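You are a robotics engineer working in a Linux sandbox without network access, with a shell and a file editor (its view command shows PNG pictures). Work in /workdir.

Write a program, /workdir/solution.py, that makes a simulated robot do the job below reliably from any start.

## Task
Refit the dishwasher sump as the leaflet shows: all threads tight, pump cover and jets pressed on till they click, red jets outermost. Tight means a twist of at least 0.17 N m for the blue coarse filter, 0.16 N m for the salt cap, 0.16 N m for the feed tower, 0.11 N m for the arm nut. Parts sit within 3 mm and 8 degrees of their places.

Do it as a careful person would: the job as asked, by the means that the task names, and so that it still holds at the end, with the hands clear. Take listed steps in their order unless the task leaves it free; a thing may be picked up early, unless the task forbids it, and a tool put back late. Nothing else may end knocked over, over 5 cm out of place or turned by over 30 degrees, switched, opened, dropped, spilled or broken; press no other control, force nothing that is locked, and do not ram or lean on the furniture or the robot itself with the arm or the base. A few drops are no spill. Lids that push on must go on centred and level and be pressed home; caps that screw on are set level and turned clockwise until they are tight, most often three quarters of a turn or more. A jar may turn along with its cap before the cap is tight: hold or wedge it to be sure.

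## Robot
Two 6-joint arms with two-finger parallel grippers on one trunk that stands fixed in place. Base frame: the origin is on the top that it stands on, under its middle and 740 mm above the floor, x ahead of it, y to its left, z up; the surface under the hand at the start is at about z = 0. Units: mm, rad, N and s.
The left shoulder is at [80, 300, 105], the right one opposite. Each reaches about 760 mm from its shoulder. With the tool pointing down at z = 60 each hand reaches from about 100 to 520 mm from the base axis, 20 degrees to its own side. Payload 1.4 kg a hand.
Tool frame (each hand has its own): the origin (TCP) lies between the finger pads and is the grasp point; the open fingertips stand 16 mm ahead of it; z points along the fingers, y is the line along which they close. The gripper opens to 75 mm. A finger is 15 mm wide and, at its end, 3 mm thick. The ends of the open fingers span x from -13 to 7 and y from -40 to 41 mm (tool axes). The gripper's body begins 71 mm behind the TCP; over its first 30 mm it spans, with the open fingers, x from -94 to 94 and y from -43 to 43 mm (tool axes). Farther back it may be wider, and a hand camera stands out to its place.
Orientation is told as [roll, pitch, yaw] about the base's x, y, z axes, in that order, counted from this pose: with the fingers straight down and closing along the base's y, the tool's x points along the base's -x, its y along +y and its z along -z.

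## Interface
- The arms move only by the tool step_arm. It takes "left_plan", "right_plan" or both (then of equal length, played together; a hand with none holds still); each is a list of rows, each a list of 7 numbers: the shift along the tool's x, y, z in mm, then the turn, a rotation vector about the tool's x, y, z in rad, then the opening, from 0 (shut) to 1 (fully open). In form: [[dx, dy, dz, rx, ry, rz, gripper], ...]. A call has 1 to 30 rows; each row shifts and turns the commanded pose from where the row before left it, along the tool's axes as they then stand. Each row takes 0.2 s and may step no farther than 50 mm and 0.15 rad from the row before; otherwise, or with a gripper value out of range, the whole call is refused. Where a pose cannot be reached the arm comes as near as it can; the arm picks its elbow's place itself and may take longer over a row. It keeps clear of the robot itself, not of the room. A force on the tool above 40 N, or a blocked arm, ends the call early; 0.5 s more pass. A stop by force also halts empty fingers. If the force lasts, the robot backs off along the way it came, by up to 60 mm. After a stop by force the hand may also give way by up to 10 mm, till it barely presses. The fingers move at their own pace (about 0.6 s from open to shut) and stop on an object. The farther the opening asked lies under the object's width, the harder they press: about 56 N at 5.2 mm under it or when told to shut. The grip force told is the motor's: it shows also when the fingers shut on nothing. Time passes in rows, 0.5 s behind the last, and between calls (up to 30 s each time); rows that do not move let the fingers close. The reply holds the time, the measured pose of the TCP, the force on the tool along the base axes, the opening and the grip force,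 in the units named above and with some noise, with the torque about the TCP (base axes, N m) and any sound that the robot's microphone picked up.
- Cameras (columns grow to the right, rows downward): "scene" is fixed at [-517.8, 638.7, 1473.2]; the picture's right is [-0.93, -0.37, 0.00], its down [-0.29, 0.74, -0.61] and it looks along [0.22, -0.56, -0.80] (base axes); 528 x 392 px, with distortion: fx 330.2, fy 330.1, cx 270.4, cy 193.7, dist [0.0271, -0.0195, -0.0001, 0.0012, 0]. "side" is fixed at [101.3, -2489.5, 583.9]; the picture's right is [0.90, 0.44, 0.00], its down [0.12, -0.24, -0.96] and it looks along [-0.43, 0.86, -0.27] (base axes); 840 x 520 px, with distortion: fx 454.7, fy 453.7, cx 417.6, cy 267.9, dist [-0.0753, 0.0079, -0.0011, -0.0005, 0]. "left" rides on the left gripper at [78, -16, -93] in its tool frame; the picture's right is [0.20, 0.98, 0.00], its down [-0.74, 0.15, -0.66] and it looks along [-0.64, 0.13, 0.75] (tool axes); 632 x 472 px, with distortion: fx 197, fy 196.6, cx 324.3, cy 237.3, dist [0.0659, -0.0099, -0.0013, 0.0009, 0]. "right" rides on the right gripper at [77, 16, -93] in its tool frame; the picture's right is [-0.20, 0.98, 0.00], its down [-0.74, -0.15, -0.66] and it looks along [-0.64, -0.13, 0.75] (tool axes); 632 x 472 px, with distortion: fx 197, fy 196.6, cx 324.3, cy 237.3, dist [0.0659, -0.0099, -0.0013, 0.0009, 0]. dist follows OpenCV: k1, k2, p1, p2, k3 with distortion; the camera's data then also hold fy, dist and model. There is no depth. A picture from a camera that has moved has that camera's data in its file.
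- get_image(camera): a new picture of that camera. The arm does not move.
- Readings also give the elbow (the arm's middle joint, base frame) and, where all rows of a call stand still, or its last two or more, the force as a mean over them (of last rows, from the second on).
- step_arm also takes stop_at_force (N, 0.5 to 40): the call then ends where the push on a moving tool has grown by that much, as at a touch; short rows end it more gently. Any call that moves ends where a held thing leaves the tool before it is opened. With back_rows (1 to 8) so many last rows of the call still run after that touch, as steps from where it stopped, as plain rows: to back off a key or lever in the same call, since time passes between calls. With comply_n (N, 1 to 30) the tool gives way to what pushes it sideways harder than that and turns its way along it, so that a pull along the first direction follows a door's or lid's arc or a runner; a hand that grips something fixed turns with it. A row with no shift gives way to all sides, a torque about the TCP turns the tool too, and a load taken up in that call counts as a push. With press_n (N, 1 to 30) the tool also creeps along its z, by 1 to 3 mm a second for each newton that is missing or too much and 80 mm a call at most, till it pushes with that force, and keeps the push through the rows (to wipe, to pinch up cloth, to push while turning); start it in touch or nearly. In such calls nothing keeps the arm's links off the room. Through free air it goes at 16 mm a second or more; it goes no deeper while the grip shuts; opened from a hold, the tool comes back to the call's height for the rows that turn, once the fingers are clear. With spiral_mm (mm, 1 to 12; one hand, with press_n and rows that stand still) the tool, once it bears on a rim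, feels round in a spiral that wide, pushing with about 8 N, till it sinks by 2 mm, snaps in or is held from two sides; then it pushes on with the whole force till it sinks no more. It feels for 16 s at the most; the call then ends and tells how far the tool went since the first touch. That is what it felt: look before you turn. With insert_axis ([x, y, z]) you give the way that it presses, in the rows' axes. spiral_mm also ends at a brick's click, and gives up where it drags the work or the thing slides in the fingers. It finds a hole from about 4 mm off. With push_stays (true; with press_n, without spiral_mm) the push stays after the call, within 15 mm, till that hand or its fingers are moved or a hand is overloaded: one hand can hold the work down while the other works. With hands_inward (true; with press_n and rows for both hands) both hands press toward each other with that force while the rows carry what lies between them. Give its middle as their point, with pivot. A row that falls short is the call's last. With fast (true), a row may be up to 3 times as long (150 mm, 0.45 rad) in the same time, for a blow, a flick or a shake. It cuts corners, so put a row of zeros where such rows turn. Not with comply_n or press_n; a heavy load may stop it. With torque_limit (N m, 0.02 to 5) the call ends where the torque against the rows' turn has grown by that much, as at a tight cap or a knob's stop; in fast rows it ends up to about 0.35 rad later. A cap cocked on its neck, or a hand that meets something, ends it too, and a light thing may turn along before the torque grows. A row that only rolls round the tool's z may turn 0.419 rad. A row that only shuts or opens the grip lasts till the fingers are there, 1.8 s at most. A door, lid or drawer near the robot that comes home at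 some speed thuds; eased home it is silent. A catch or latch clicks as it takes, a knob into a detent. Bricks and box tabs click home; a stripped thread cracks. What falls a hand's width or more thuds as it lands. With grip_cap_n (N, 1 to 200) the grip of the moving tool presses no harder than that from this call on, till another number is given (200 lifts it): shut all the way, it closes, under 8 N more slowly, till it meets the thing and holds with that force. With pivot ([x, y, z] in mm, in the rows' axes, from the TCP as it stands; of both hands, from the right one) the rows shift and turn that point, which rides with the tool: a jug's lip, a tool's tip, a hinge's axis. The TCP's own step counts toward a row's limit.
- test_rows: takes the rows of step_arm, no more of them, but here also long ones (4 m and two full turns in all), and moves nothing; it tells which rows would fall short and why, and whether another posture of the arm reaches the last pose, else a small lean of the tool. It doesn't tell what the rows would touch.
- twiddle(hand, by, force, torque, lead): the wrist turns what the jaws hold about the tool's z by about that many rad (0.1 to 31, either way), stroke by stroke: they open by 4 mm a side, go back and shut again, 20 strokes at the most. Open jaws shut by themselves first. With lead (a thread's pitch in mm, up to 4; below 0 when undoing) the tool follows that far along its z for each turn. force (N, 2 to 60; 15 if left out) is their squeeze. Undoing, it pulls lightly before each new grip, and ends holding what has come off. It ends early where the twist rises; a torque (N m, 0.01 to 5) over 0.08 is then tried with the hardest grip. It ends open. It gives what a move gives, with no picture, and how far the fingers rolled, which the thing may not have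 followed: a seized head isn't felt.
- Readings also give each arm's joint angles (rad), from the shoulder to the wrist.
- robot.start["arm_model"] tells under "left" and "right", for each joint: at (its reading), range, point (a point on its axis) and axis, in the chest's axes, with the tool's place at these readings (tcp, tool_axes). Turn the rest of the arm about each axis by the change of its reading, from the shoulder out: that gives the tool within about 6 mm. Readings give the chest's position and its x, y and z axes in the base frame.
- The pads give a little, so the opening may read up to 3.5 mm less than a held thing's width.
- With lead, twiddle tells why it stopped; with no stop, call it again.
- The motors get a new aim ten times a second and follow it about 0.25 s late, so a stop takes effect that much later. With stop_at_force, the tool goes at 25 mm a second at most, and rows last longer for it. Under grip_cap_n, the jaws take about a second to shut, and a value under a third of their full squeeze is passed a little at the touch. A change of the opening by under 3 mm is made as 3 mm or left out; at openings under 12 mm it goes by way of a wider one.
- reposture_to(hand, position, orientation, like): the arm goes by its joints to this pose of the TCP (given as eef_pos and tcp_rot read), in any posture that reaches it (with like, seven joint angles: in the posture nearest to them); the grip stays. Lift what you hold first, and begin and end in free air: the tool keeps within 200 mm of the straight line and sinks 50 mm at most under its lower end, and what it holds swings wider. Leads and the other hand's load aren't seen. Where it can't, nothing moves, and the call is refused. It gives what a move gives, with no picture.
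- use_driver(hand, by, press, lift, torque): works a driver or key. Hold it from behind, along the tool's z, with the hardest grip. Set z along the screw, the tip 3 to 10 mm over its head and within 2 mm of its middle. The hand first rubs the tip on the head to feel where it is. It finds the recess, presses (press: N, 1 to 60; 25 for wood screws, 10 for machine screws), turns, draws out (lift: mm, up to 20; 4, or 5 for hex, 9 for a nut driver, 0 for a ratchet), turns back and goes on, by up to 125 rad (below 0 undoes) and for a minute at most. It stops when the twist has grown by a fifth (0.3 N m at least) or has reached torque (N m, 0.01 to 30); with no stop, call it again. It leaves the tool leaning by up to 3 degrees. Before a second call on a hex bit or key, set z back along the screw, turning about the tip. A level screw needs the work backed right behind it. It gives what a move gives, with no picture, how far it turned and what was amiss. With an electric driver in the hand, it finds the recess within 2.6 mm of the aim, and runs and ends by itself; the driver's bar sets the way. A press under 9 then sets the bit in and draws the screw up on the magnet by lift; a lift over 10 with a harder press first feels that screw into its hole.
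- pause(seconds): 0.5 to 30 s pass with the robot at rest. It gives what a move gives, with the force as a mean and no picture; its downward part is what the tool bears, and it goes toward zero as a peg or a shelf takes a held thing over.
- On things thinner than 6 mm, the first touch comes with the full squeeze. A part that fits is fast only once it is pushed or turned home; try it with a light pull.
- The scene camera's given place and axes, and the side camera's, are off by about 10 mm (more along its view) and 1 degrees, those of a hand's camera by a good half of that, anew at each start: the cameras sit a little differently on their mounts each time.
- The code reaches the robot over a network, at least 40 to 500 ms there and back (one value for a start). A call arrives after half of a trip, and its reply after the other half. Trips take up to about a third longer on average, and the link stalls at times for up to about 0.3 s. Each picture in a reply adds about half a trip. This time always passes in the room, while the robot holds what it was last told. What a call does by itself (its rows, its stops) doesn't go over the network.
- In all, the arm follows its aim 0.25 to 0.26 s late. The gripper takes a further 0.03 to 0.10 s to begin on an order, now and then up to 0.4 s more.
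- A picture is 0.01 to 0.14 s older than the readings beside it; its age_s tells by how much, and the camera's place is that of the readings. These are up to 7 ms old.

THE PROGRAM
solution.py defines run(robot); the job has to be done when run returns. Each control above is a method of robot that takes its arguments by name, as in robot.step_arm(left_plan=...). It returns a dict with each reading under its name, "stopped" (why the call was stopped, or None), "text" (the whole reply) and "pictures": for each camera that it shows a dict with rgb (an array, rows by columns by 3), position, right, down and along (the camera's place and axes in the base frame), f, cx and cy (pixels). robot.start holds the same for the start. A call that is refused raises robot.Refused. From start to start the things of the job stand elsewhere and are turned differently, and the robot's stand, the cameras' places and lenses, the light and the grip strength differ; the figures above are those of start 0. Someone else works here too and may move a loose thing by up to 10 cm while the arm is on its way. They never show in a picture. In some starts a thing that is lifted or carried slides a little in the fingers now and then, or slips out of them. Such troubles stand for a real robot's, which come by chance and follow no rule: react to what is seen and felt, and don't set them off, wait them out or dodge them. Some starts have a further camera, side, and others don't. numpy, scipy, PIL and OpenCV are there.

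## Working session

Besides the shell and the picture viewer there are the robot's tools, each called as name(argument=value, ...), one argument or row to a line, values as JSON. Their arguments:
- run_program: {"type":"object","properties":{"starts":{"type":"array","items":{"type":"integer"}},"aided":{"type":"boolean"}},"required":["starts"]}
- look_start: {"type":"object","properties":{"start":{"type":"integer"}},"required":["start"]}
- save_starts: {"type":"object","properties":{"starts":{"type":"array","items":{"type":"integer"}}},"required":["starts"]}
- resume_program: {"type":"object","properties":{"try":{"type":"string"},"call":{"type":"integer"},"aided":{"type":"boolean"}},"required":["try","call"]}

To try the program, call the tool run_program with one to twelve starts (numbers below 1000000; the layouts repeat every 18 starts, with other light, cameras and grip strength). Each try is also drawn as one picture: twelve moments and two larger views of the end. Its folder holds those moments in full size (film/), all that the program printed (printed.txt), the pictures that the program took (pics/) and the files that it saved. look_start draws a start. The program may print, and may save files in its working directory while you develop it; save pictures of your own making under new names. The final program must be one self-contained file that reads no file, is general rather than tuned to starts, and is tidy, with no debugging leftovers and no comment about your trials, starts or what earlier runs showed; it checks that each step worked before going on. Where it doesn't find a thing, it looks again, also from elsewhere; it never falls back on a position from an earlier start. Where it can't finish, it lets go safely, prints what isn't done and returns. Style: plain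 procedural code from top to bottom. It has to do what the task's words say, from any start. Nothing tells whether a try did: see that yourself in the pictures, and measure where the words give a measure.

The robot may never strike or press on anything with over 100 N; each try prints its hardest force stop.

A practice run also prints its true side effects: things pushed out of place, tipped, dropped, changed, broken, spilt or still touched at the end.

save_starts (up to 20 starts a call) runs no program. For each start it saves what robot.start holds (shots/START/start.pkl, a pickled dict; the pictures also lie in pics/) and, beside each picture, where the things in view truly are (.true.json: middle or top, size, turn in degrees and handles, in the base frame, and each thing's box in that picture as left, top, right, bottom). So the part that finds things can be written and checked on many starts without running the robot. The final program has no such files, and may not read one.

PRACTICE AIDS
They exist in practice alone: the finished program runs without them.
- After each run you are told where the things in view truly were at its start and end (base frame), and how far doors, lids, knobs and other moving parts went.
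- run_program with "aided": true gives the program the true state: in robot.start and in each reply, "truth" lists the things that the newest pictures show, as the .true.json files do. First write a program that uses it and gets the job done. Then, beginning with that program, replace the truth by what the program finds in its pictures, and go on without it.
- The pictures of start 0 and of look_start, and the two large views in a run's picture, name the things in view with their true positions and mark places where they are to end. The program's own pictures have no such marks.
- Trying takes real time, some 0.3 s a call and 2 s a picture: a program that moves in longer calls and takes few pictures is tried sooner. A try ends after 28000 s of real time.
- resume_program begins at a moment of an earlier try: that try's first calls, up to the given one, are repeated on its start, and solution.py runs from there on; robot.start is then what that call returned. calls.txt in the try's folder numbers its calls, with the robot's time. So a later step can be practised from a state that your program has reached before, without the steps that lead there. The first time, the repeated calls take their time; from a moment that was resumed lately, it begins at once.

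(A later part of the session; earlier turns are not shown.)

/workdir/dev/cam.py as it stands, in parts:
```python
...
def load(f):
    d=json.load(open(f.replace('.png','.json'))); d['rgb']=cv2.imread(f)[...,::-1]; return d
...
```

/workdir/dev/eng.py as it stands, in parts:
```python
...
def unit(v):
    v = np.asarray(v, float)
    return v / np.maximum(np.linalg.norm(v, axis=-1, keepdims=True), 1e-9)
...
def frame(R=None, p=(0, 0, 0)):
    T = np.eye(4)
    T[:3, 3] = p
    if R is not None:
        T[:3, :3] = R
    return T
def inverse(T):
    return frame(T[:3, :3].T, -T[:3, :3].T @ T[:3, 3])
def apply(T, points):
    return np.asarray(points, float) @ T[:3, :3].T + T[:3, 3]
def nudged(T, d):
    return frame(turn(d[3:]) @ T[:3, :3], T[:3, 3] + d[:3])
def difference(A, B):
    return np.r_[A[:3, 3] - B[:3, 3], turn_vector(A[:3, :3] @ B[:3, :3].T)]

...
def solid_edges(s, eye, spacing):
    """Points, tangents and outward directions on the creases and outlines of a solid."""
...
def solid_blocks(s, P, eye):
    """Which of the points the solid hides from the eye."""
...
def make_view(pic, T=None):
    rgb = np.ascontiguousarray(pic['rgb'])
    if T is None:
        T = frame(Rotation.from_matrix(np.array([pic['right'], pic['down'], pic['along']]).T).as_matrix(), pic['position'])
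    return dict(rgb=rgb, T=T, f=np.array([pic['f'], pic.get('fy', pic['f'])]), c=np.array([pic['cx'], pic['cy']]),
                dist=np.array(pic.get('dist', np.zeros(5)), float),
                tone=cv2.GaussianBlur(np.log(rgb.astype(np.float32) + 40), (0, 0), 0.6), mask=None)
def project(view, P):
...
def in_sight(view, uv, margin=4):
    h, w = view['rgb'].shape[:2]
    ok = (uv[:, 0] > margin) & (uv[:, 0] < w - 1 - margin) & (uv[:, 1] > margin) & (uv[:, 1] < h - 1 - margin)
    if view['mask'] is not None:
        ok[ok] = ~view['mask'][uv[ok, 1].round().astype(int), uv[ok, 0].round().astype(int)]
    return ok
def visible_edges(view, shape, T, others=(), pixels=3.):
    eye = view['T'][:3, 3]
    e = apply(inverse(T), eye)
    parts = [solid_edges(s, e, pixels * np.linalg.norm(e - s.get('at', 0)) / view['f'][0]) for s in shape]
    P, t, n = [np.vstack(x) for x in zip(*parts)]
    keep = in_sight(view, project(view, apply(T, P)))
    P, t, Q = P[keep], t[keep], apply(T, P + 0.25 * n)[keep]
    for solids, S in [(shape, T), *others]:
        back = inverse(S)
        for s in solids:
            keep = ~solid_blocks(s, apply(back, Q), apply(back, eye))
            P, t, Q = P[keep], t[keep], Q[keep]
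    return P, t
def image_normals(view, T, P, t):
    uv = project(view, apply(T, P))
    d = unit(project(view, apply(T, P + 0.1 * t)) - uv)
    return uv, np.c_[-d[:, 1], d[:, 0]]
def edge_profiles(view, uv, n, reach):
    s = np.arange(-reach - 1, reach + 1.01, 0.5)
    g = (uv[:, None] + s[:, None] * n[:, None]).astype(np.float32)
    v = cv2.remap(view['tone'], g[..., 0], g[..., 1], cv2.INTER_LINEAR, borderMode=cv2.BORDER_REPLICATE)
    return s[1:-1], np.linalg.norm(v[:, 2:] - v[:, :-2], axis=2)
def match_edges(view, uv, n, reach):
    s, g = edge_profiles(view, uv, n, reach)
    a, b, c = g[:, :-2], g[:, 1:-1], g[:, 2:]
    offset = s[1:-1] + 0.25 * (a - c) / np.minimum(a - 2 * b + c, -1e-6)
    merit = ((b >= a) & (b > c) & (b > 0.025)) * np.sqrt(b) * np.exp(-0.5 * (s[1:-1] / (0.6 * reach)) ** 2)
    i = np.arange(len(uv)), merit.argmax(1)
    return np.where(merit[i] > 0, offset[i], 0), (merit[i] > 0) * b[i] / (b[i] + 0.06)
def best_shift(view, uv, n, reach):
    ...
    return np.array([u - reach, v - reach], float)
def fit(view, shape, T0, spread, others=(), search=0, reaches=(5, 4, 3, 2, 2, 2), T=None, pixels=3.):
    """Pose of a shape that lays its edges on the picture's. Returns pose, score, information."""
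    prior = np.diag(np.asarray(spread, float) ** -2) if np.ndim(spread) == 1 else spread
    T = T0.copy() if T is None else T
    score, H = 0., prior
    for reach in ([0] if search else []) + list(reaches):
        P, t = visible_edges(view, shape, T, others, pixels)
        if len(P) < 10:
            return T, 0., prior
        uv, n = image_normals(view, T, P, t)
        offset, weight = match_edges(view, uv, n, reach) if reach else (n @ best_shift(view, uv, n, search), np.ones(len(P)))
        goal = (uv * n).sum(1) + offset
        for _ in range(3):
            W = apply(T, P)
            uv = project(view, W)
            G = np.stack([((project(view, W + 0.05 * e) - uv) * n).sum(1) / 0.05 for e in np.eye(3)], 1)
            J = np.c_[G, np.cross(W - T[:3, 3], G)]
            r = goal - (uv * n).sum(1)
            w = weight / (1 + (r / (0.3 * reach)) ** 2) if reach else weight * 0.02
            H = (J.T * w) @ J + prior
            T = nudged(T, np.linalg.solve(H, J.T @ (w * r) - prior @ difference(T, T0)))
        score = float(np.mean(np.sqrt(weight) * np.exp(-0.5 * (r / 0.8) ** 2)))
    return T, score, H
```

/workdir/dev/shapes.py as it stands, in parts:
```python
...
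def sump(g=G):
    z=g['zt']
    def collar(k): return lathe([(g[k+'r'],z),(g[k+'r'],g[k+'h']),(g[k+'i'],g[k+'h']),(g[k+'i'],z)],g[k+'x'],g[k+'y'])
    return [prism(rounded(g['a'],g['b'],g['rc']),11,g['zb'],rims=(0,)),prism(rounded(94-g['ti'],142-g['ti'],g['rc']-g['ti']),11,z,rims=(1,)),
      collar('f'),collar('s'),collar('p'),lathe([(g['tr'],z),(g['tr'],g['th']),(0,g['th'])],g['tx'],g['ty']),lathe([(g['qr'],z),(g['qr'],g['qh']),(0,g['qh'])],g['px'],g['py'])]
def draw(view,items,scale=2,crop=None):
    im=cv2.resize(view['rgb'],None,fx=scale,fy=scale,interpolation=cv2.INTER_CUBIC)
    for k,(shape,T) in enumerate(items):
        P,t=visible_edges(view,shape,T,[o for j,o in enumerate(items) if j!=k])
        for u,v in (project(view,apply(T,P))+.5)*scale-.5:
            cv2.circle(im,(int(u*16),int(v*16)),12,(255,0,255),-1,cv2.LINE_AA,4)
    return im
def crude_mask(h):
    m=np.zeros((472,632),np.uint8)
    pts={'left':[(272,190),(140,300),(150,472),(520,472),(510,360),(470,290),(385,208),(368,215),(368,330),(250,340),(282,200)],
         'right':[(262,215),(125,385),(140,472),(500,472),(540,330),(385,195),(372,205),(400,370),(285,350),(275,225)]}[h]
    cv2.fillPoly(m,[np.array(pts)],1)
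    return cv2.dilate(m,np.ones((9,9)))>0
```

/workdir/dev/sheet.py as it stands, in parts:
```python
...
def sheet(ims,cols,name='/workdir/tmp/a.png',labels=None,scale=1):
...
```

View /workdir/tmp/a.png

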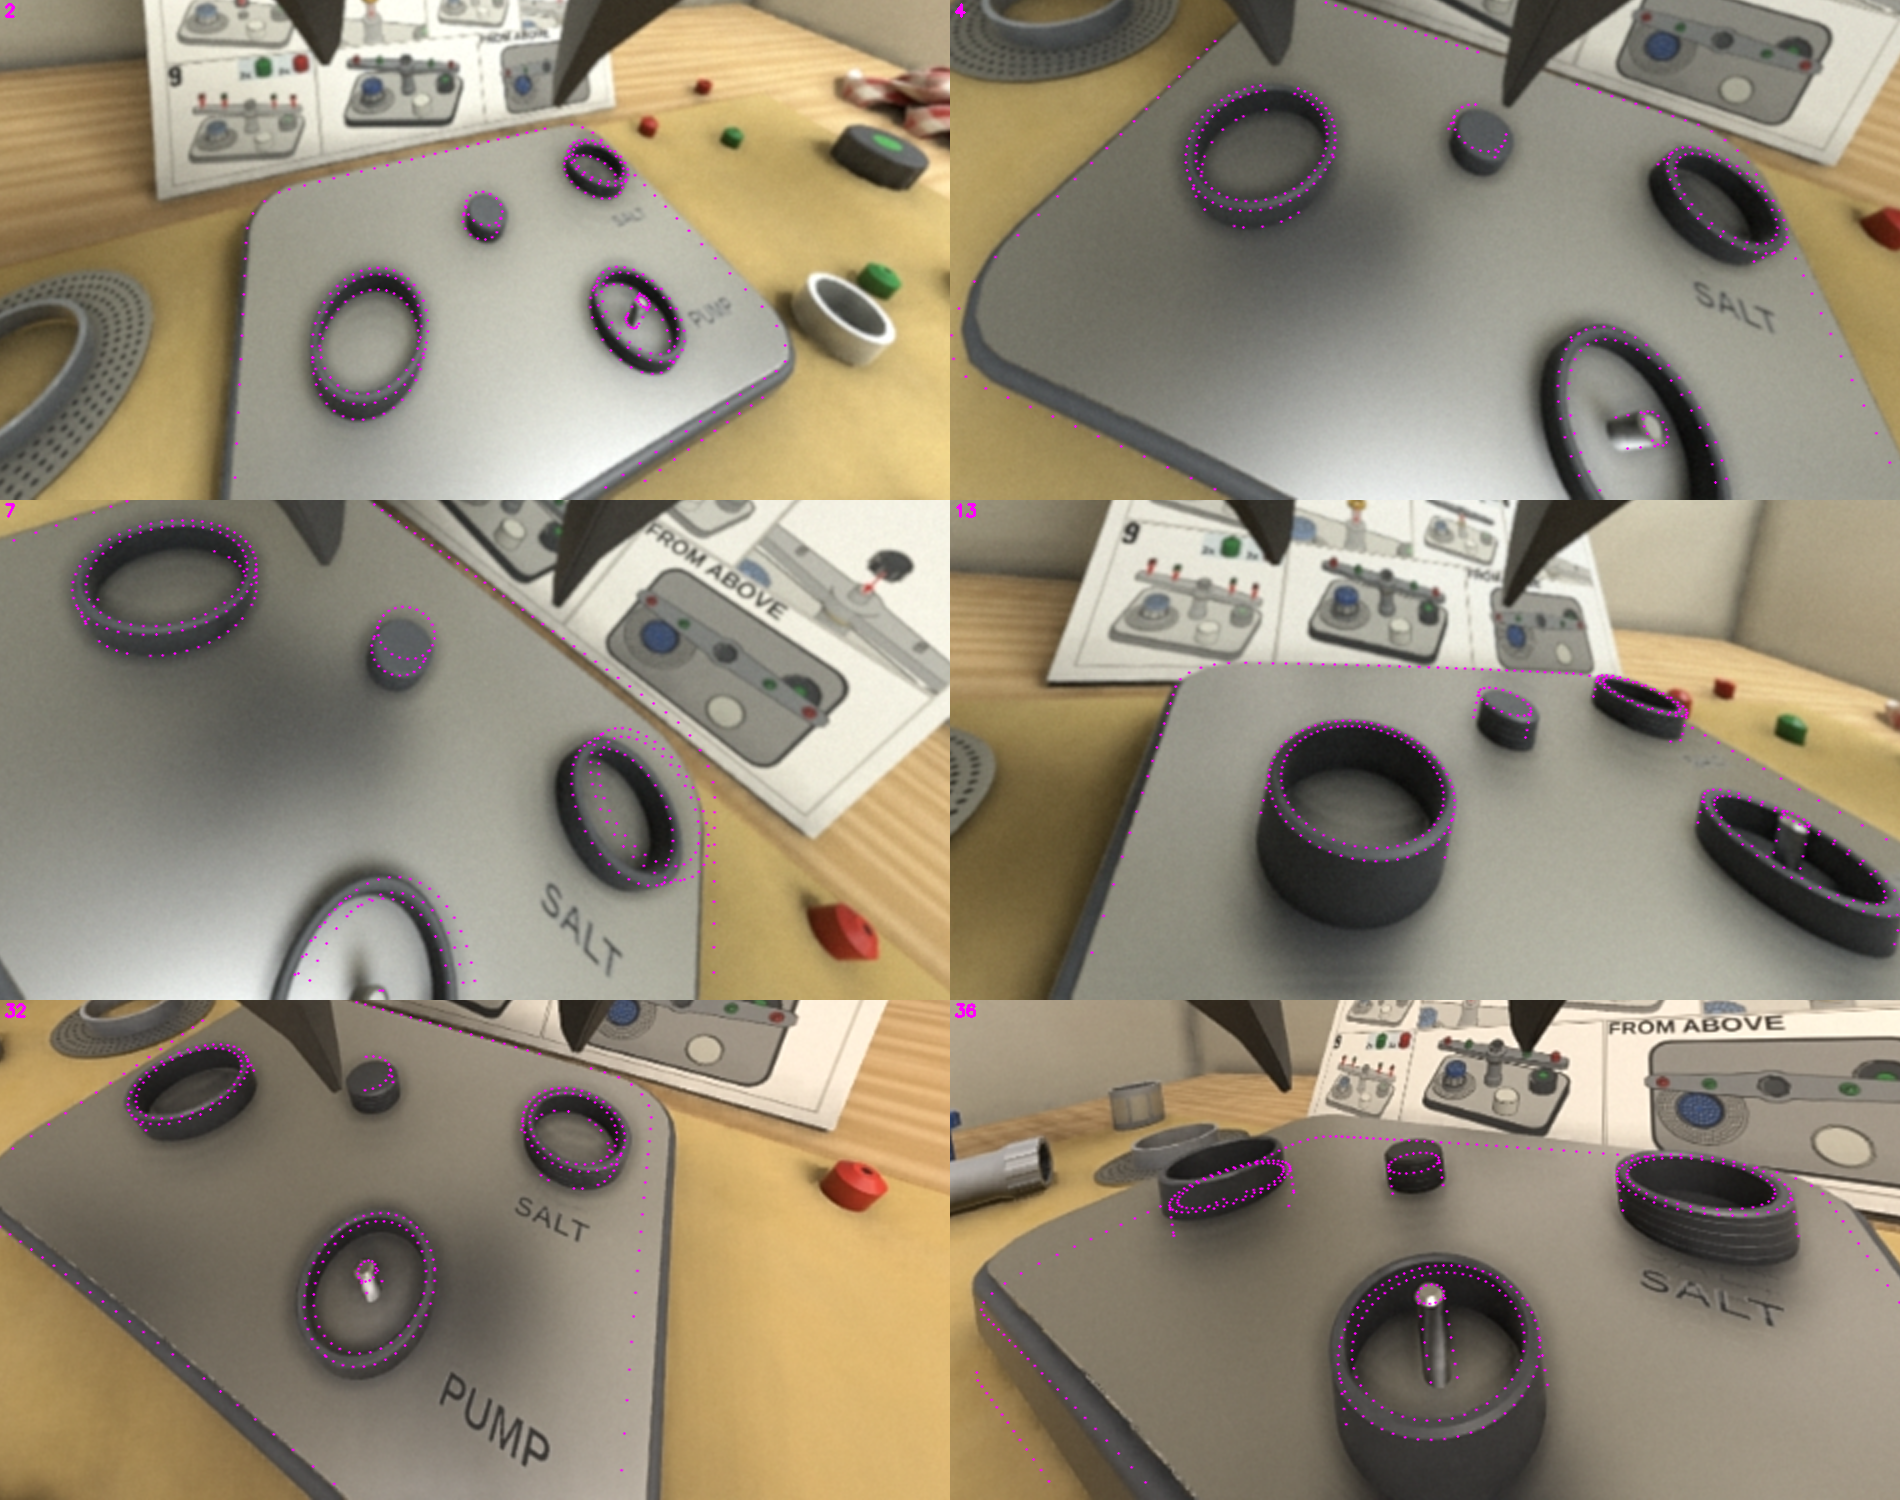

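```bash
cd /workdir/dev; python3 - <<'EOF'
s=open('eng.py').read()
s=s.replace("apply(T, P + 0.25 * n)[keep]","apply(T, P + 0.25 * n + 0.1 * unit(e - P))[keep]")
open('eng.py','w').write(s)
EOF
cat > ba.py <<'EOF'
from shapes import *; from sheet import *
import scipy.sparse as sp, scipy.sparse.linalg as spl
np.set_printoptions(precision=2,suppress=True,linewidth=200)
def samples(eye,item,sp_):
    shape,T=item; e=apply(inverse(T),eye)
    parts=[solid_edges(s,e,q) for s,q in zip(shape,sp_)]
    P,t,n=[np.vstack(x) for x in zip(*parts)]
    return apply(T,P),t@T[:3,:3].T,apply(T,P+.25*n+.1*unit(e-P))
def same(a,b):
    if not np.array_equal(a[1],b[1]): return False
    return all(np.array_equal(x.get('profile',0),y.get('profile',0)) and np.array_equal(x.get('outline',0),y.get('outline',0)) and np.array_equal(x.get('at',0),y.get('at',0)) and x.get('z')==y.get('z') for x,y in zip(a[0],b[0]))
def adjust(views,build,g,free,reaches,camsig=(15,.08),maxd=450,verbose=True):
    """free: name->sigma"""
    names=list(free); g0=dict(g); C0=[v['T'].copy() for v in views]
    for reach in reaches:
        items=build(g); pert=[]
        for nme in names:
            q=build({**g,nme:g[nme]+1e-3}); pert.append({k:q[k] for k in range(len(q)) if not same(q[k],items[k])})
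        N=len(names)+6*len(views); H=np.zeros((N,N)); b=np.zeros(N); sc=[]
        for vi,v in enumerate(views):
            eye=v['T'][:3,3]; rs=[]
            for k,item in enumerate(items):
                if np.linalg.norm(item[1][:3,3]-eye)>maxd: continue
                sp_=[3*np.linalg.norm(apply(item[1],s.get('at',np.zeros(3)))-eye)/197 for s in item[0]]
                W,t,Q=samples(eye,item,sp_)
                keep=in_sight(v,project(v,W))
                if keep.sum()<6: continue
                for solids,S in items:
                    back=inverse(S)
                    for s in solids:
                        if keep.any(): keep[keep]=~solid_blocks(s,apply(back,Q[keep]),apply(back,eye))
                if keep.sum()<6: continue
                Wk=W[keep]; uv,n=image_normals(v,np.eye(4),Wk,t[keep])
                r,w=match_edges(v,uv,n,reach); rs.append(np.sqrt(w)*np.exp(-.5*(r/.8)**2)); w=w/(1+(r/(.3*reach))**2)
                Gd=np.stack([((project(v,Wk+.05*e)-uv)*n).sum(1)/.05 for e in np.eye(3)],1)
                cols=[];J=[]
                for j,p in enumerate(pert):
                    if k in p:
                        W2=samples(eye,p[k],sp_)[0]
                        if W2.shape==W.shape: cols.append(j); J.append((((W2-W)[keep]/1e-3).clip(-50,50)*Gd).sum(1))
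                J=np.c_[np.array(J).T.reshape(len(r),-1),-Gd,-np.cross(Wk-eye,Gd)]; cols+=list(range(len(names)+6*vi,len(names)+6*vi+6))
                H[np.ix_(cols,cols)]+=(J.T*w)@J; b[cols]+=J.T@(w*r)
            sc.append(np.concatenate(rs).mean() if rs else 0)
        pr=np.r_[[free[x]**-2 for x in names],np.tile(np.repeat(np.array(camsig,float)**-2,3),len(views))]
        d0=np.r_[[g[x]-g0[x] for x in names],np.concatenate([difference(v['T'],c) for v,c in zip(views,C0)])]
        d=np.linalg.solve(H+np.diag(pr),b-pr*d0)
        for j,x in enumerate(names): g[x]+=d[j]
        for vi,v in enumerate(views): v['T']=nudged(v['T'],d[len(names)+6*vi:][:6])
        if verbose: print(reach,np.mean(sc).round(3),flush=True)
    return np.array(sc)
EOF
cat > t3.py <<'EOF'
from ba import *
L=pickle.load(open('../runs/005_start0/log.pkl','rb'))['pics']
cams=pickle.load(open('cams0.pkl','rb'))
ks=[2,3,4,5,6,10,11,12,13,15,31,33,34,35,38,39]
V=[]
for k in ks:
    v=make_view(L[k],cams[k]); v['mask']=crude_mask(L[k]['hand']); V.append(v)
g=dict(G); g.update(th=44,tr=11,tx=26,fh=48,sx=36)
T0=frame(None,[400,10,0])
free={k:3. for k in g if k not in 'ab'}; free['qh']=.3; free['ti']=.2
sc=adjust(V,lambda g:[(sump(g),T0)],g,free,[8,8,6,6,5,5,4,4,3,3,3,2,2,2])
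print(sc); print({k:round(float(x),2) for k,x in g.items()})
S=sump(g); ims=[];lab=[]
for k in list(range(2,16))+list(range(31,40)):
    v=make_view(L[k]); v['mask']=crude_mask(L[k]['hand'])
    T,s,H=max((fit(v,S,T0,[10,10,10,.06,.06,.06],search=20,reaches=(10,8,6,5,4,3,2,2),T=nudged(T0,np.random.randn(6)*[3,3,5,.02,.02,.02])) for i in range(5)),key=lambda x:x[1])
    print(k,round(s,2),difference(T,T0)*[1,1,1,57.3,57.3,57.3])
    cams[k]=T0@inverse(T)@v['T']
    if k in (4,7,13,36): ims.append(draw(v,[(S,T)])[:500,150:1100][::-1,::-1]);lab.append(k)
sheet(ims,2,labels=lab); pickle.dump((cams,g),open('cams1.pkl','wb'))
EOF
python3 t3.py
```

```text
8 0.384
8 0.472
6 0.531
6 0.552
5 0.573
5 0.588
4 0.607
4 0.616
3 0.632
3 0.642
3 0.648
2 0.658
2 0.663
2 0.666
[0.69 0.69 0.62 0.7  0.64 0.55 0.74 0.68 0.69 0.68 0.68 0.63 0.61 0.64 0.74 0.68]
{'zt': 33.9, 'zb': 31.0, 'ti': 3.32, 'rc': 29.86, 'fx': -18.08, 'fy': 82.07, 'fr': 26.47, 'fi': 23.76, 'fh': 48.72, 'sx': 35.1, 'sy': -100.64, 'sr': 20.49, 'si': 20.14, 'sh': 46.22, 'px': -52.68, 'py': -52.64, 'pr': 21.02, 'pi': 20.34, 'ph': 43.97, 'tx': 22.35, 'ty': -0.45, 'tr': 12.79, 'th': 46.99, 'qr': 2.4, 'qh': 52.99, 'a': 94.0, 'b': 142.0}
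2 0.69 [ -5.92  15.87 -11.15   2.46   2.1   -2.42]
3 0.69 [-4.58 12.8  -7.9   2.01  2.46 -2.5 ]
4 0.5 [-6.92 11.35 -6.13  1.56  1.05 -1.13]
5 0.71 [ 0.97 11.43 -5.92  2.63  1.92 -2.67]
6 0.65 [ 0.24 16.68 -6.24  2.41  1.67 -2.16]
7 0.55 [-3.64  9.63 -7.51  2.1   2.46 -1.34]
8 0.57 [ 5.09 11.43 -3.03  3.61  0.87 -1.52]
9 0.52 [ 4.74 12.55 -3.82  3.54 -0.39 -1.76]
10 0.65 [-0.76  6.   -7.89  1.82  0.88 -2.19]
11 0.74 [10.57 17.46 -7.51  3.81  0.93 -1.54]
12 0.7 [ -4.03   8.85 -15.48   2.09   1.25  -1.93]
13 0.69 [  2.18  11.69 -14.87   2.91   1.99  -1.54]
14 0.59 [ 1.9  13.28 -5.74  3.98  0.96 -0.64]
15 0.68 [ -7.14  16.6  -11.31   2.28   2.3   -2.13]
31 0.69 [-2.68 -8.96  0.43  0.59  1.47 -2.56]
32 0.67 [ 0.16 -8.61  2.86  0.24  1.07 -2.67]
33 0.67 [-0.08 -3.33  3.76 -0.08  1.38 -3.11]
34 0.61 [ 0.83 -4.93  3.61  0.01  1.86 -2.52]
35 0.64 [-2.16 -8.9   2.84  0.18  1.27 -2.49]
36 0.59 [-1.86 -5.9  -0.54  1.11  2.39 -2.57]
37 0.52 [-0.85 -2.3   2.66  1.    2.01 -0.91]
38 0.74 [-7.2  -3.3  -2.78  0.64  2.01 -2.66]
39 0.68 [-2.66 -9.92 -2.21  1.44  1.94 -2.35]
```

View /workdir/tmp/a.png

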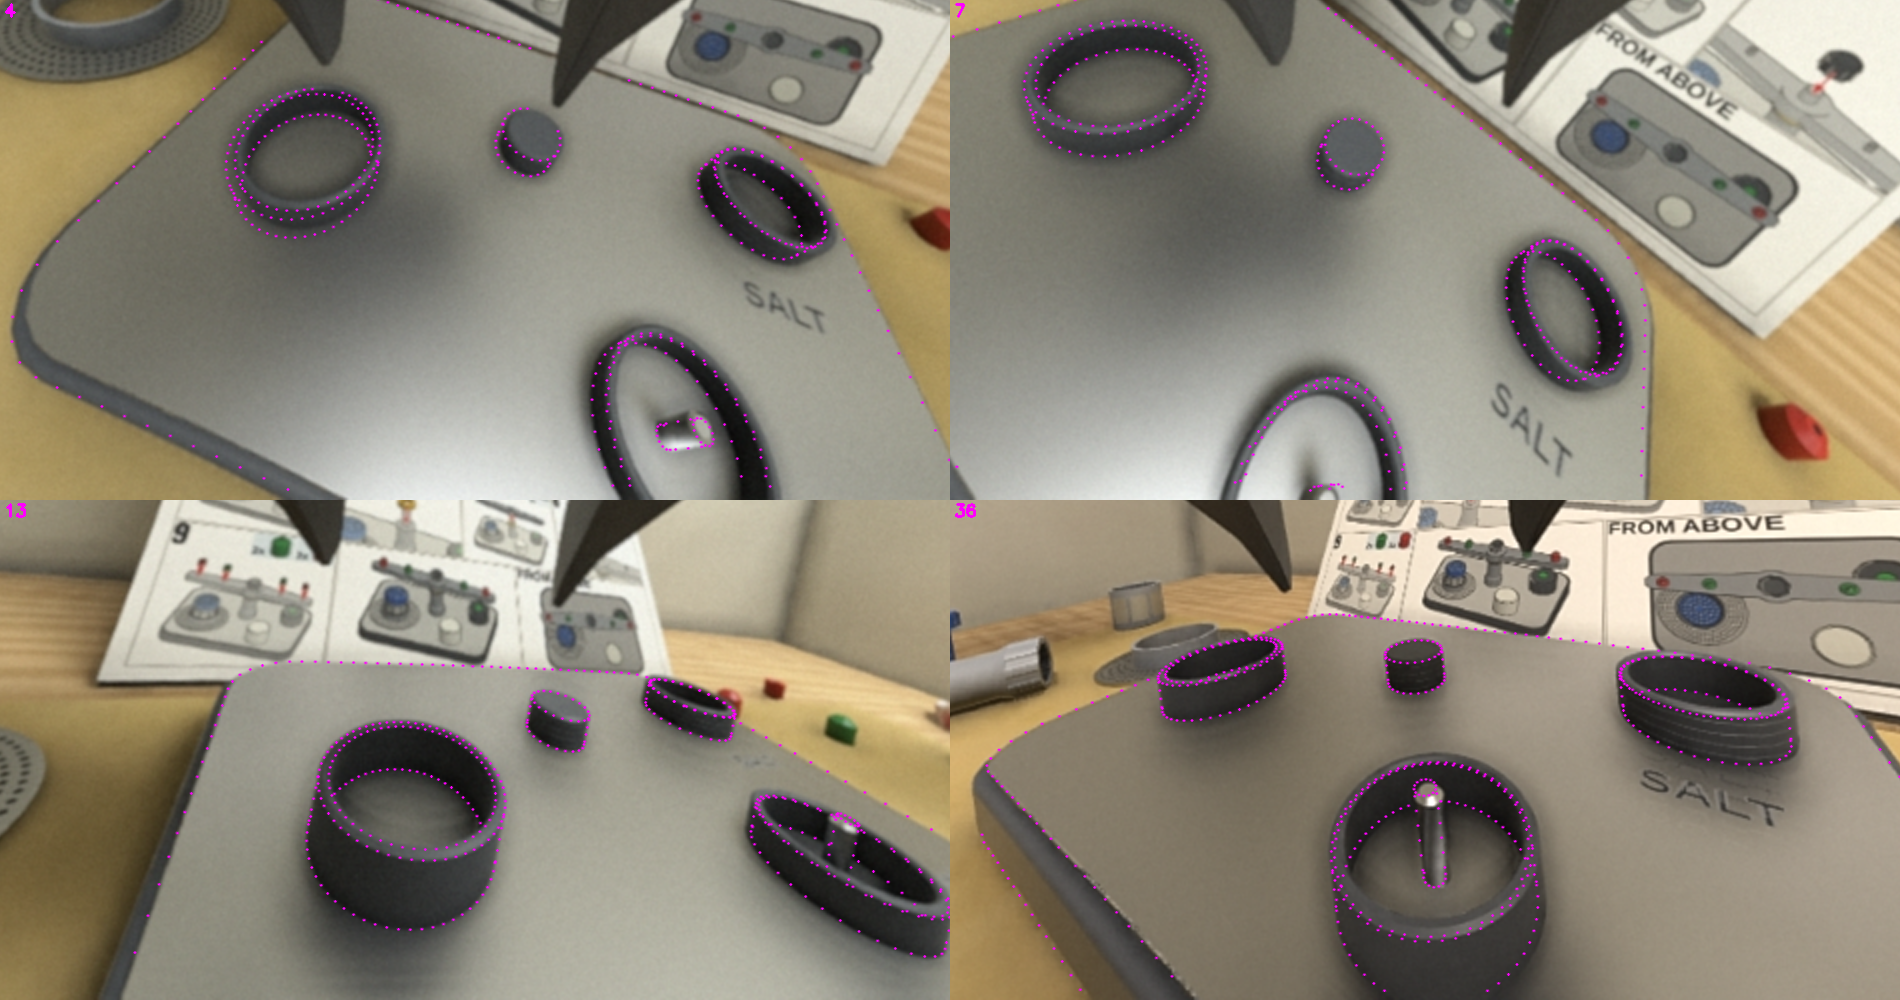

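```bash
cd /workdir/dev; python3 - <<'EOF'
s=open('eng.py').read()
i=s.index('def fit(')
s=s[:i]+'''def edge_jacobian(view, T, P, n):
    W = apply(T, P)
    G = ((project(view, W + 0.05 * np.eye(3)[:, None]) - project(view, W)) * n).sum(2).T / 0.05
    return np.c_[G, np.cross(W - T[:3, 3], G)]
def strength(g):
    g = np.maximum(g - 0.015, 0)
    return g / (g + 0.08)
def search_edges(view, uv, n, J, prior, off, reach, rng):
    """The small motion that puts most edge points on edges of the picture, by an annealed random search."""
    s, g = edge_profiles(view, uv, n, reach)
    g = strength(g) * (0.25 + 0.75 * g / (cv2.dilate(g, np.ones((1, 5))) + 1e-6)) ** 2
    cov = np.linalg.inv(J.T @ J / len(J) / (0.4 * reach) ** 2 + prior)
    mean, best, base = np.zeros(6), np.zeros(6), np.arange(len(J)) * len(s)
    for _ in range(9):
        d = np.vstack([best, mean + rng.standard_normal((200, 6)) @ np.linalg.cholesky(cov).T])
        width = np.sqrt(np.mean((J @ cov) * J) * 6)
        table = cv2.GaussianBlur(g, (0, 1), max(0.8, 0.7 * width))
        table[:, [0, -1]] = g.mean()
        at = ((d @ J.T - s[0]) * 2 + 0.5).clip(0, len(s) - 1).astype(int)
        merit = table.ravel()[at + base].sum(1) - 0.5 * (((d + off) @ prior) * (d + off)).sum(1)
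        top = d[np.argsort(-merit)[:20]]
        cov = 0.3 * cov + 0.7 * np.cov(top.T)
        mean, best = top.mean(0), top[0]
    return best
def fit(view, shape, T0, spread, others=(), shift=0, reaches=(5,), T=None, pixels=3., seed=0):
    """Pose of a shape that lays its edges on the picture's. Returns pose, score, information."""
    prior = np.diag(np.asarray(spread, float) ** -2) if np.ndim(spread) == 1 else spread
    T = T0.copy() if T is None else T
    rng = np.random.default_rng(seed)
    for stage, reach in ([('shift', shift)] if shift else []) + [('search', r) for r in reaches] + [('polish', 1.5)] * 2:
        P, t = visible_edges(view, shape, T, others, pixels)
        if len(P) < 10:
            return T, 0., prior
        uv, n = image_normals(view, T, P, t)
        J, off = edge_jacobian(view, T, P, n), difference(T, T0)
        if stage == 'search':
            T = nudged(T, search_edges(view, uv, n, J, prior, off, reach, rng))
            continue
        goal, weight = match_edges(view, uv, n, reach) if stage == 'polish' else (n @ best_shift(view, uv, n, reach), np.full(len(P), 0.05))
        d = np.zeros(6)
        for _ in range(4):
            w = weight / (1 + ((goal - J @ d) / 0.6) ** 2) if stage == 'polish' else weight
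            H = (J.T * w) @ J + prior
            d = np.linalg.solve(H, J.T @ (w * goal) - prior @ off)
        T = nudged(T, d)
    return T, float(np.mean(np.sqrt(weight) * np.exp(-0.5 * ((goal - J @ d) / 0.7) ** 2))), H
'''
s=s.replace("merit = ((b >= a) & (b > c) & (b > 0.025)) * np.sqrt(b)","merit = ((b >= a) & (b > c) & (b > 0.025)) * b ** 0.3").replace("(merit[i] > 0) * b[i] / (b[i] + 0.06)","(merit[i] > 0) * strength(b[i])")
s=s.replace("s = np.arange(-reach - 1, reach + 1.01, 0.5)","s = np.arange(-reach - 1, reach + 1.01, 0.5)")
open('eng.py','w').write(s)
s=open('ba.py').read()
s=s.replace("(.3*reach)","(.4*reach)")
open('ba.py','w').write(s)
EOF
cat > t3.py <<'EOF'
from ba import *
import time
L=pickle.load(open('../runs/005_start0/log.pkl','rb'))['pics']
g=dict(zt=33.5,zb=31,ti=3,rc=30,fx=-18,fy=82,fr=26.5,fi=23.7,fh=49,sx=35,sy=-100,sr=22,si=18.8,sh=46.5,px=-52,py=-52,pr=22,pi=19,ph=44.5,tx=22,ty=0,tr=12.5,th=47,qr=2.6,qh=53,a=94,b=142)
T0=frame(None,[400,10,0]); ks=list(range(2,16))+list(range(31,40))
for rep in range(2):
    S=sump(g); V=[];cams={}
    for k in ks:
        v=make_view(L[k]); v['mask']=crude_mask(L[k]['hand']); t=time.time()
        R=[fit(v,S,T0,[10,10,10,.06,.06,.06],shift=20,reaches=(10,6,3),seed=i) for i in range(4)]
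        T,s,H=max(R,key=lambda x:x[1])
        if rep: print(k,np.array([r[1] for r in R]),difference(T,T0)*[1,1,1,57.3,57.3,57.3],round((time.time()-t)/4,2))
        v['T']=cams[k]=T0@inverse(T)@v['T']; V.append(v)
    free={k:2. for k in g if k not in 'ab'}; free['qh']=.3; free['ti']=.2
    sc=adjust(V,lambda g:[(sump(g),T0)],g,free,[1.5]*6,verbose=False)
    print(sc); print({k:round(float(x),2) for k,x in g.items()})
S=sump(g); cams={k:v['T'] for k,v in zip(ks,V)}
sheet([draw(V[ks.index(k)],[(S,T0)])[:500,150:1100][::-1,::-1] for k in (4,33,37,36)],2); pickle.dump((cams,g),open('cams1.pkl','wb'))
EOF
python3 t3.py
```

```text
[0.62 0.64 0.63 0.64 0.63 0.64 0.62 0.63 0.66 0.63 0.61 0.67 0.61 0.62 0.67 0.64 0.67 0.6  0.67 0.65 0.68 0.69 0.64]
{'zt': 34.4, 'zb': 31.0, 'ti': 3.25, 'rc': 31.01, 'fx': -17.98, 'fy': 82.55, 'fr': 26.54, 'fi': 23.44, 'fh': 49.15, 'sx': 35.92, 'sy': -100.21, 'sr': 21.93, 'si': 18.34, 'sh': 47.41, 'px': -52.17, 'py': -52.2, 'pr': 22.03, 'pi': 19.09, 'ph': 45.24, 'tx': 22.13, 'ty': 0.12, 'tr': 12.93, 'th': 47.11, 'qr': 2.69, 'qh': 52.81, 'a': 94.0, 'b': 142.0}
2 [0.6 0.6 0.6 0.6] [ -6.25  15.55 -10.63   2.57   2.27  -2.29] 0.07
3 [0.61 0.62 0.61 0.62] [-4.81 12.44 -7.68  2.22  2.51 -2.38] 0.07
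4 [0.6  0.61 0.61 0.6 ] [-6.31  9.45 -7.16  1.52  2.33 -2.37] 0.08
5 [0.61 0.61 0.61 0.62] [ 0.91 11.18 -5.85  2.61  2.07 -2.58] 0.07
6 [0.61 0.61 0.61 0.61] [-0.09 16.2  -5.89  2.54  1.99 -2.03] 0.08
7 [0.62 0.62 0.62 0.62] [-4.52  8.87 -7.13  1.8   2.   -2.02] 0.08
8 [0.59 0.59 0.59 0.6 ] [ 5.79 10.19 -4.51  2.8   1.47 -2.33] 0.07
9 [0.61 0.61 0.61 0.61] [ 3.44 11.72 -4.13  2.62  1.64 -2.39] 0.08
10 [0.64 0.64 0.64 0.64] [-0.81  6.06 -7.68  1.67  1.19 -2.21] 0.08
11 [0.6  0.6  0.59 0.6 ] [10.25 16.59 -7.43  3.39  1.29 -1.61] 0.07
12 [0.58 0.58 0.59 0.58] [ -3.98   8.71 -15.45   1.87   1.38  -1.88] 0.08
13 [0.64 0.63 0.64 0.64] [  2.25  11.48 -15.33   3.08   2.03  -1.28] 0.08
14 [0.61 0.62 0.61 0.62] [ 4.57 10.88 -8.72  3.17  1.24 -1.61] 0.07
15 [0.6 0.6 0.6 0.6] [ -7.6   16.53 -10.48   2.49   2.51  -2.  ] 0.08
31 [0.65 0.65 0.64 0.65] [-2.79 -9.27  0.5   0.2   1.59 -2.6 ] 0.08
32 [0.64 0.65 0.65 0.65] [ 0.02 -8.82  2.89 -0.07  1.28 -2.74] 0.09
33 [0.68 0.69 0.68 0.68] [-0.35 -4.08  4.18 -0.04  1.96 -2.92] 0.08
34 [0.59 0.59 0.59 0.59] [ 0.78 -5.12  3.67 -0.22  1.5  -2.58] 0.09
35 [0.68 0.68 0.68 0.67] [-2.14 -9.04  2.72  0.09  1.36 -2.53] 0.09
36 [0.64 0.64 0.64 0.64] [-2.   -6.59 -0.79  1.14  2.52 -2.45] 0.1
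37 [0.67 0.67 0.67 0.67] [-1.34 -2.44  1.94  1.36  2.45 -2.25] 0.09
38 [0.67 0.66 0.66 0.67] [-7.34 -3.59 -2.85  0.67  2.47 -2.56] 0.09
39 [0.61 0.61 0.61 0.61] [ -2.96 -10.25  -1.67   0.68   2.2   -2.32] 0.08
[0.63 0.66 0.65 0.65 0.65 0.65 0.64 0.65 0.68 0.63 0.62 0.66 0.66 0.63 0.69 0.7  0.74 0.66 0.74 0.69 0.71 0.7  0.64]
{'zt': 34.74, 'zb': 31.0, 'ti': 3.39, 'rc': 30.73, 'fx': -18.19, 'fy': 82.36, 'fr': 26.58, 'fi': 23.43, 'fh': 49.56, 'sx': 36.17, 'sy': -100.82, 'sr': 22.03, 'si': 18.31, 'sh': 47.79, 'px': -52.35, 'py': -52.54, 'pr': 22.06, 'pi': 19.13, 'ph': 45.82, 'tx': 22.11, 'ty': -0.2, 'tr': 12.98, 'th': 47.42, 'qr': 2.62, 'qh': 52.62, 'a': 94.0, 'b': 142.0}
```

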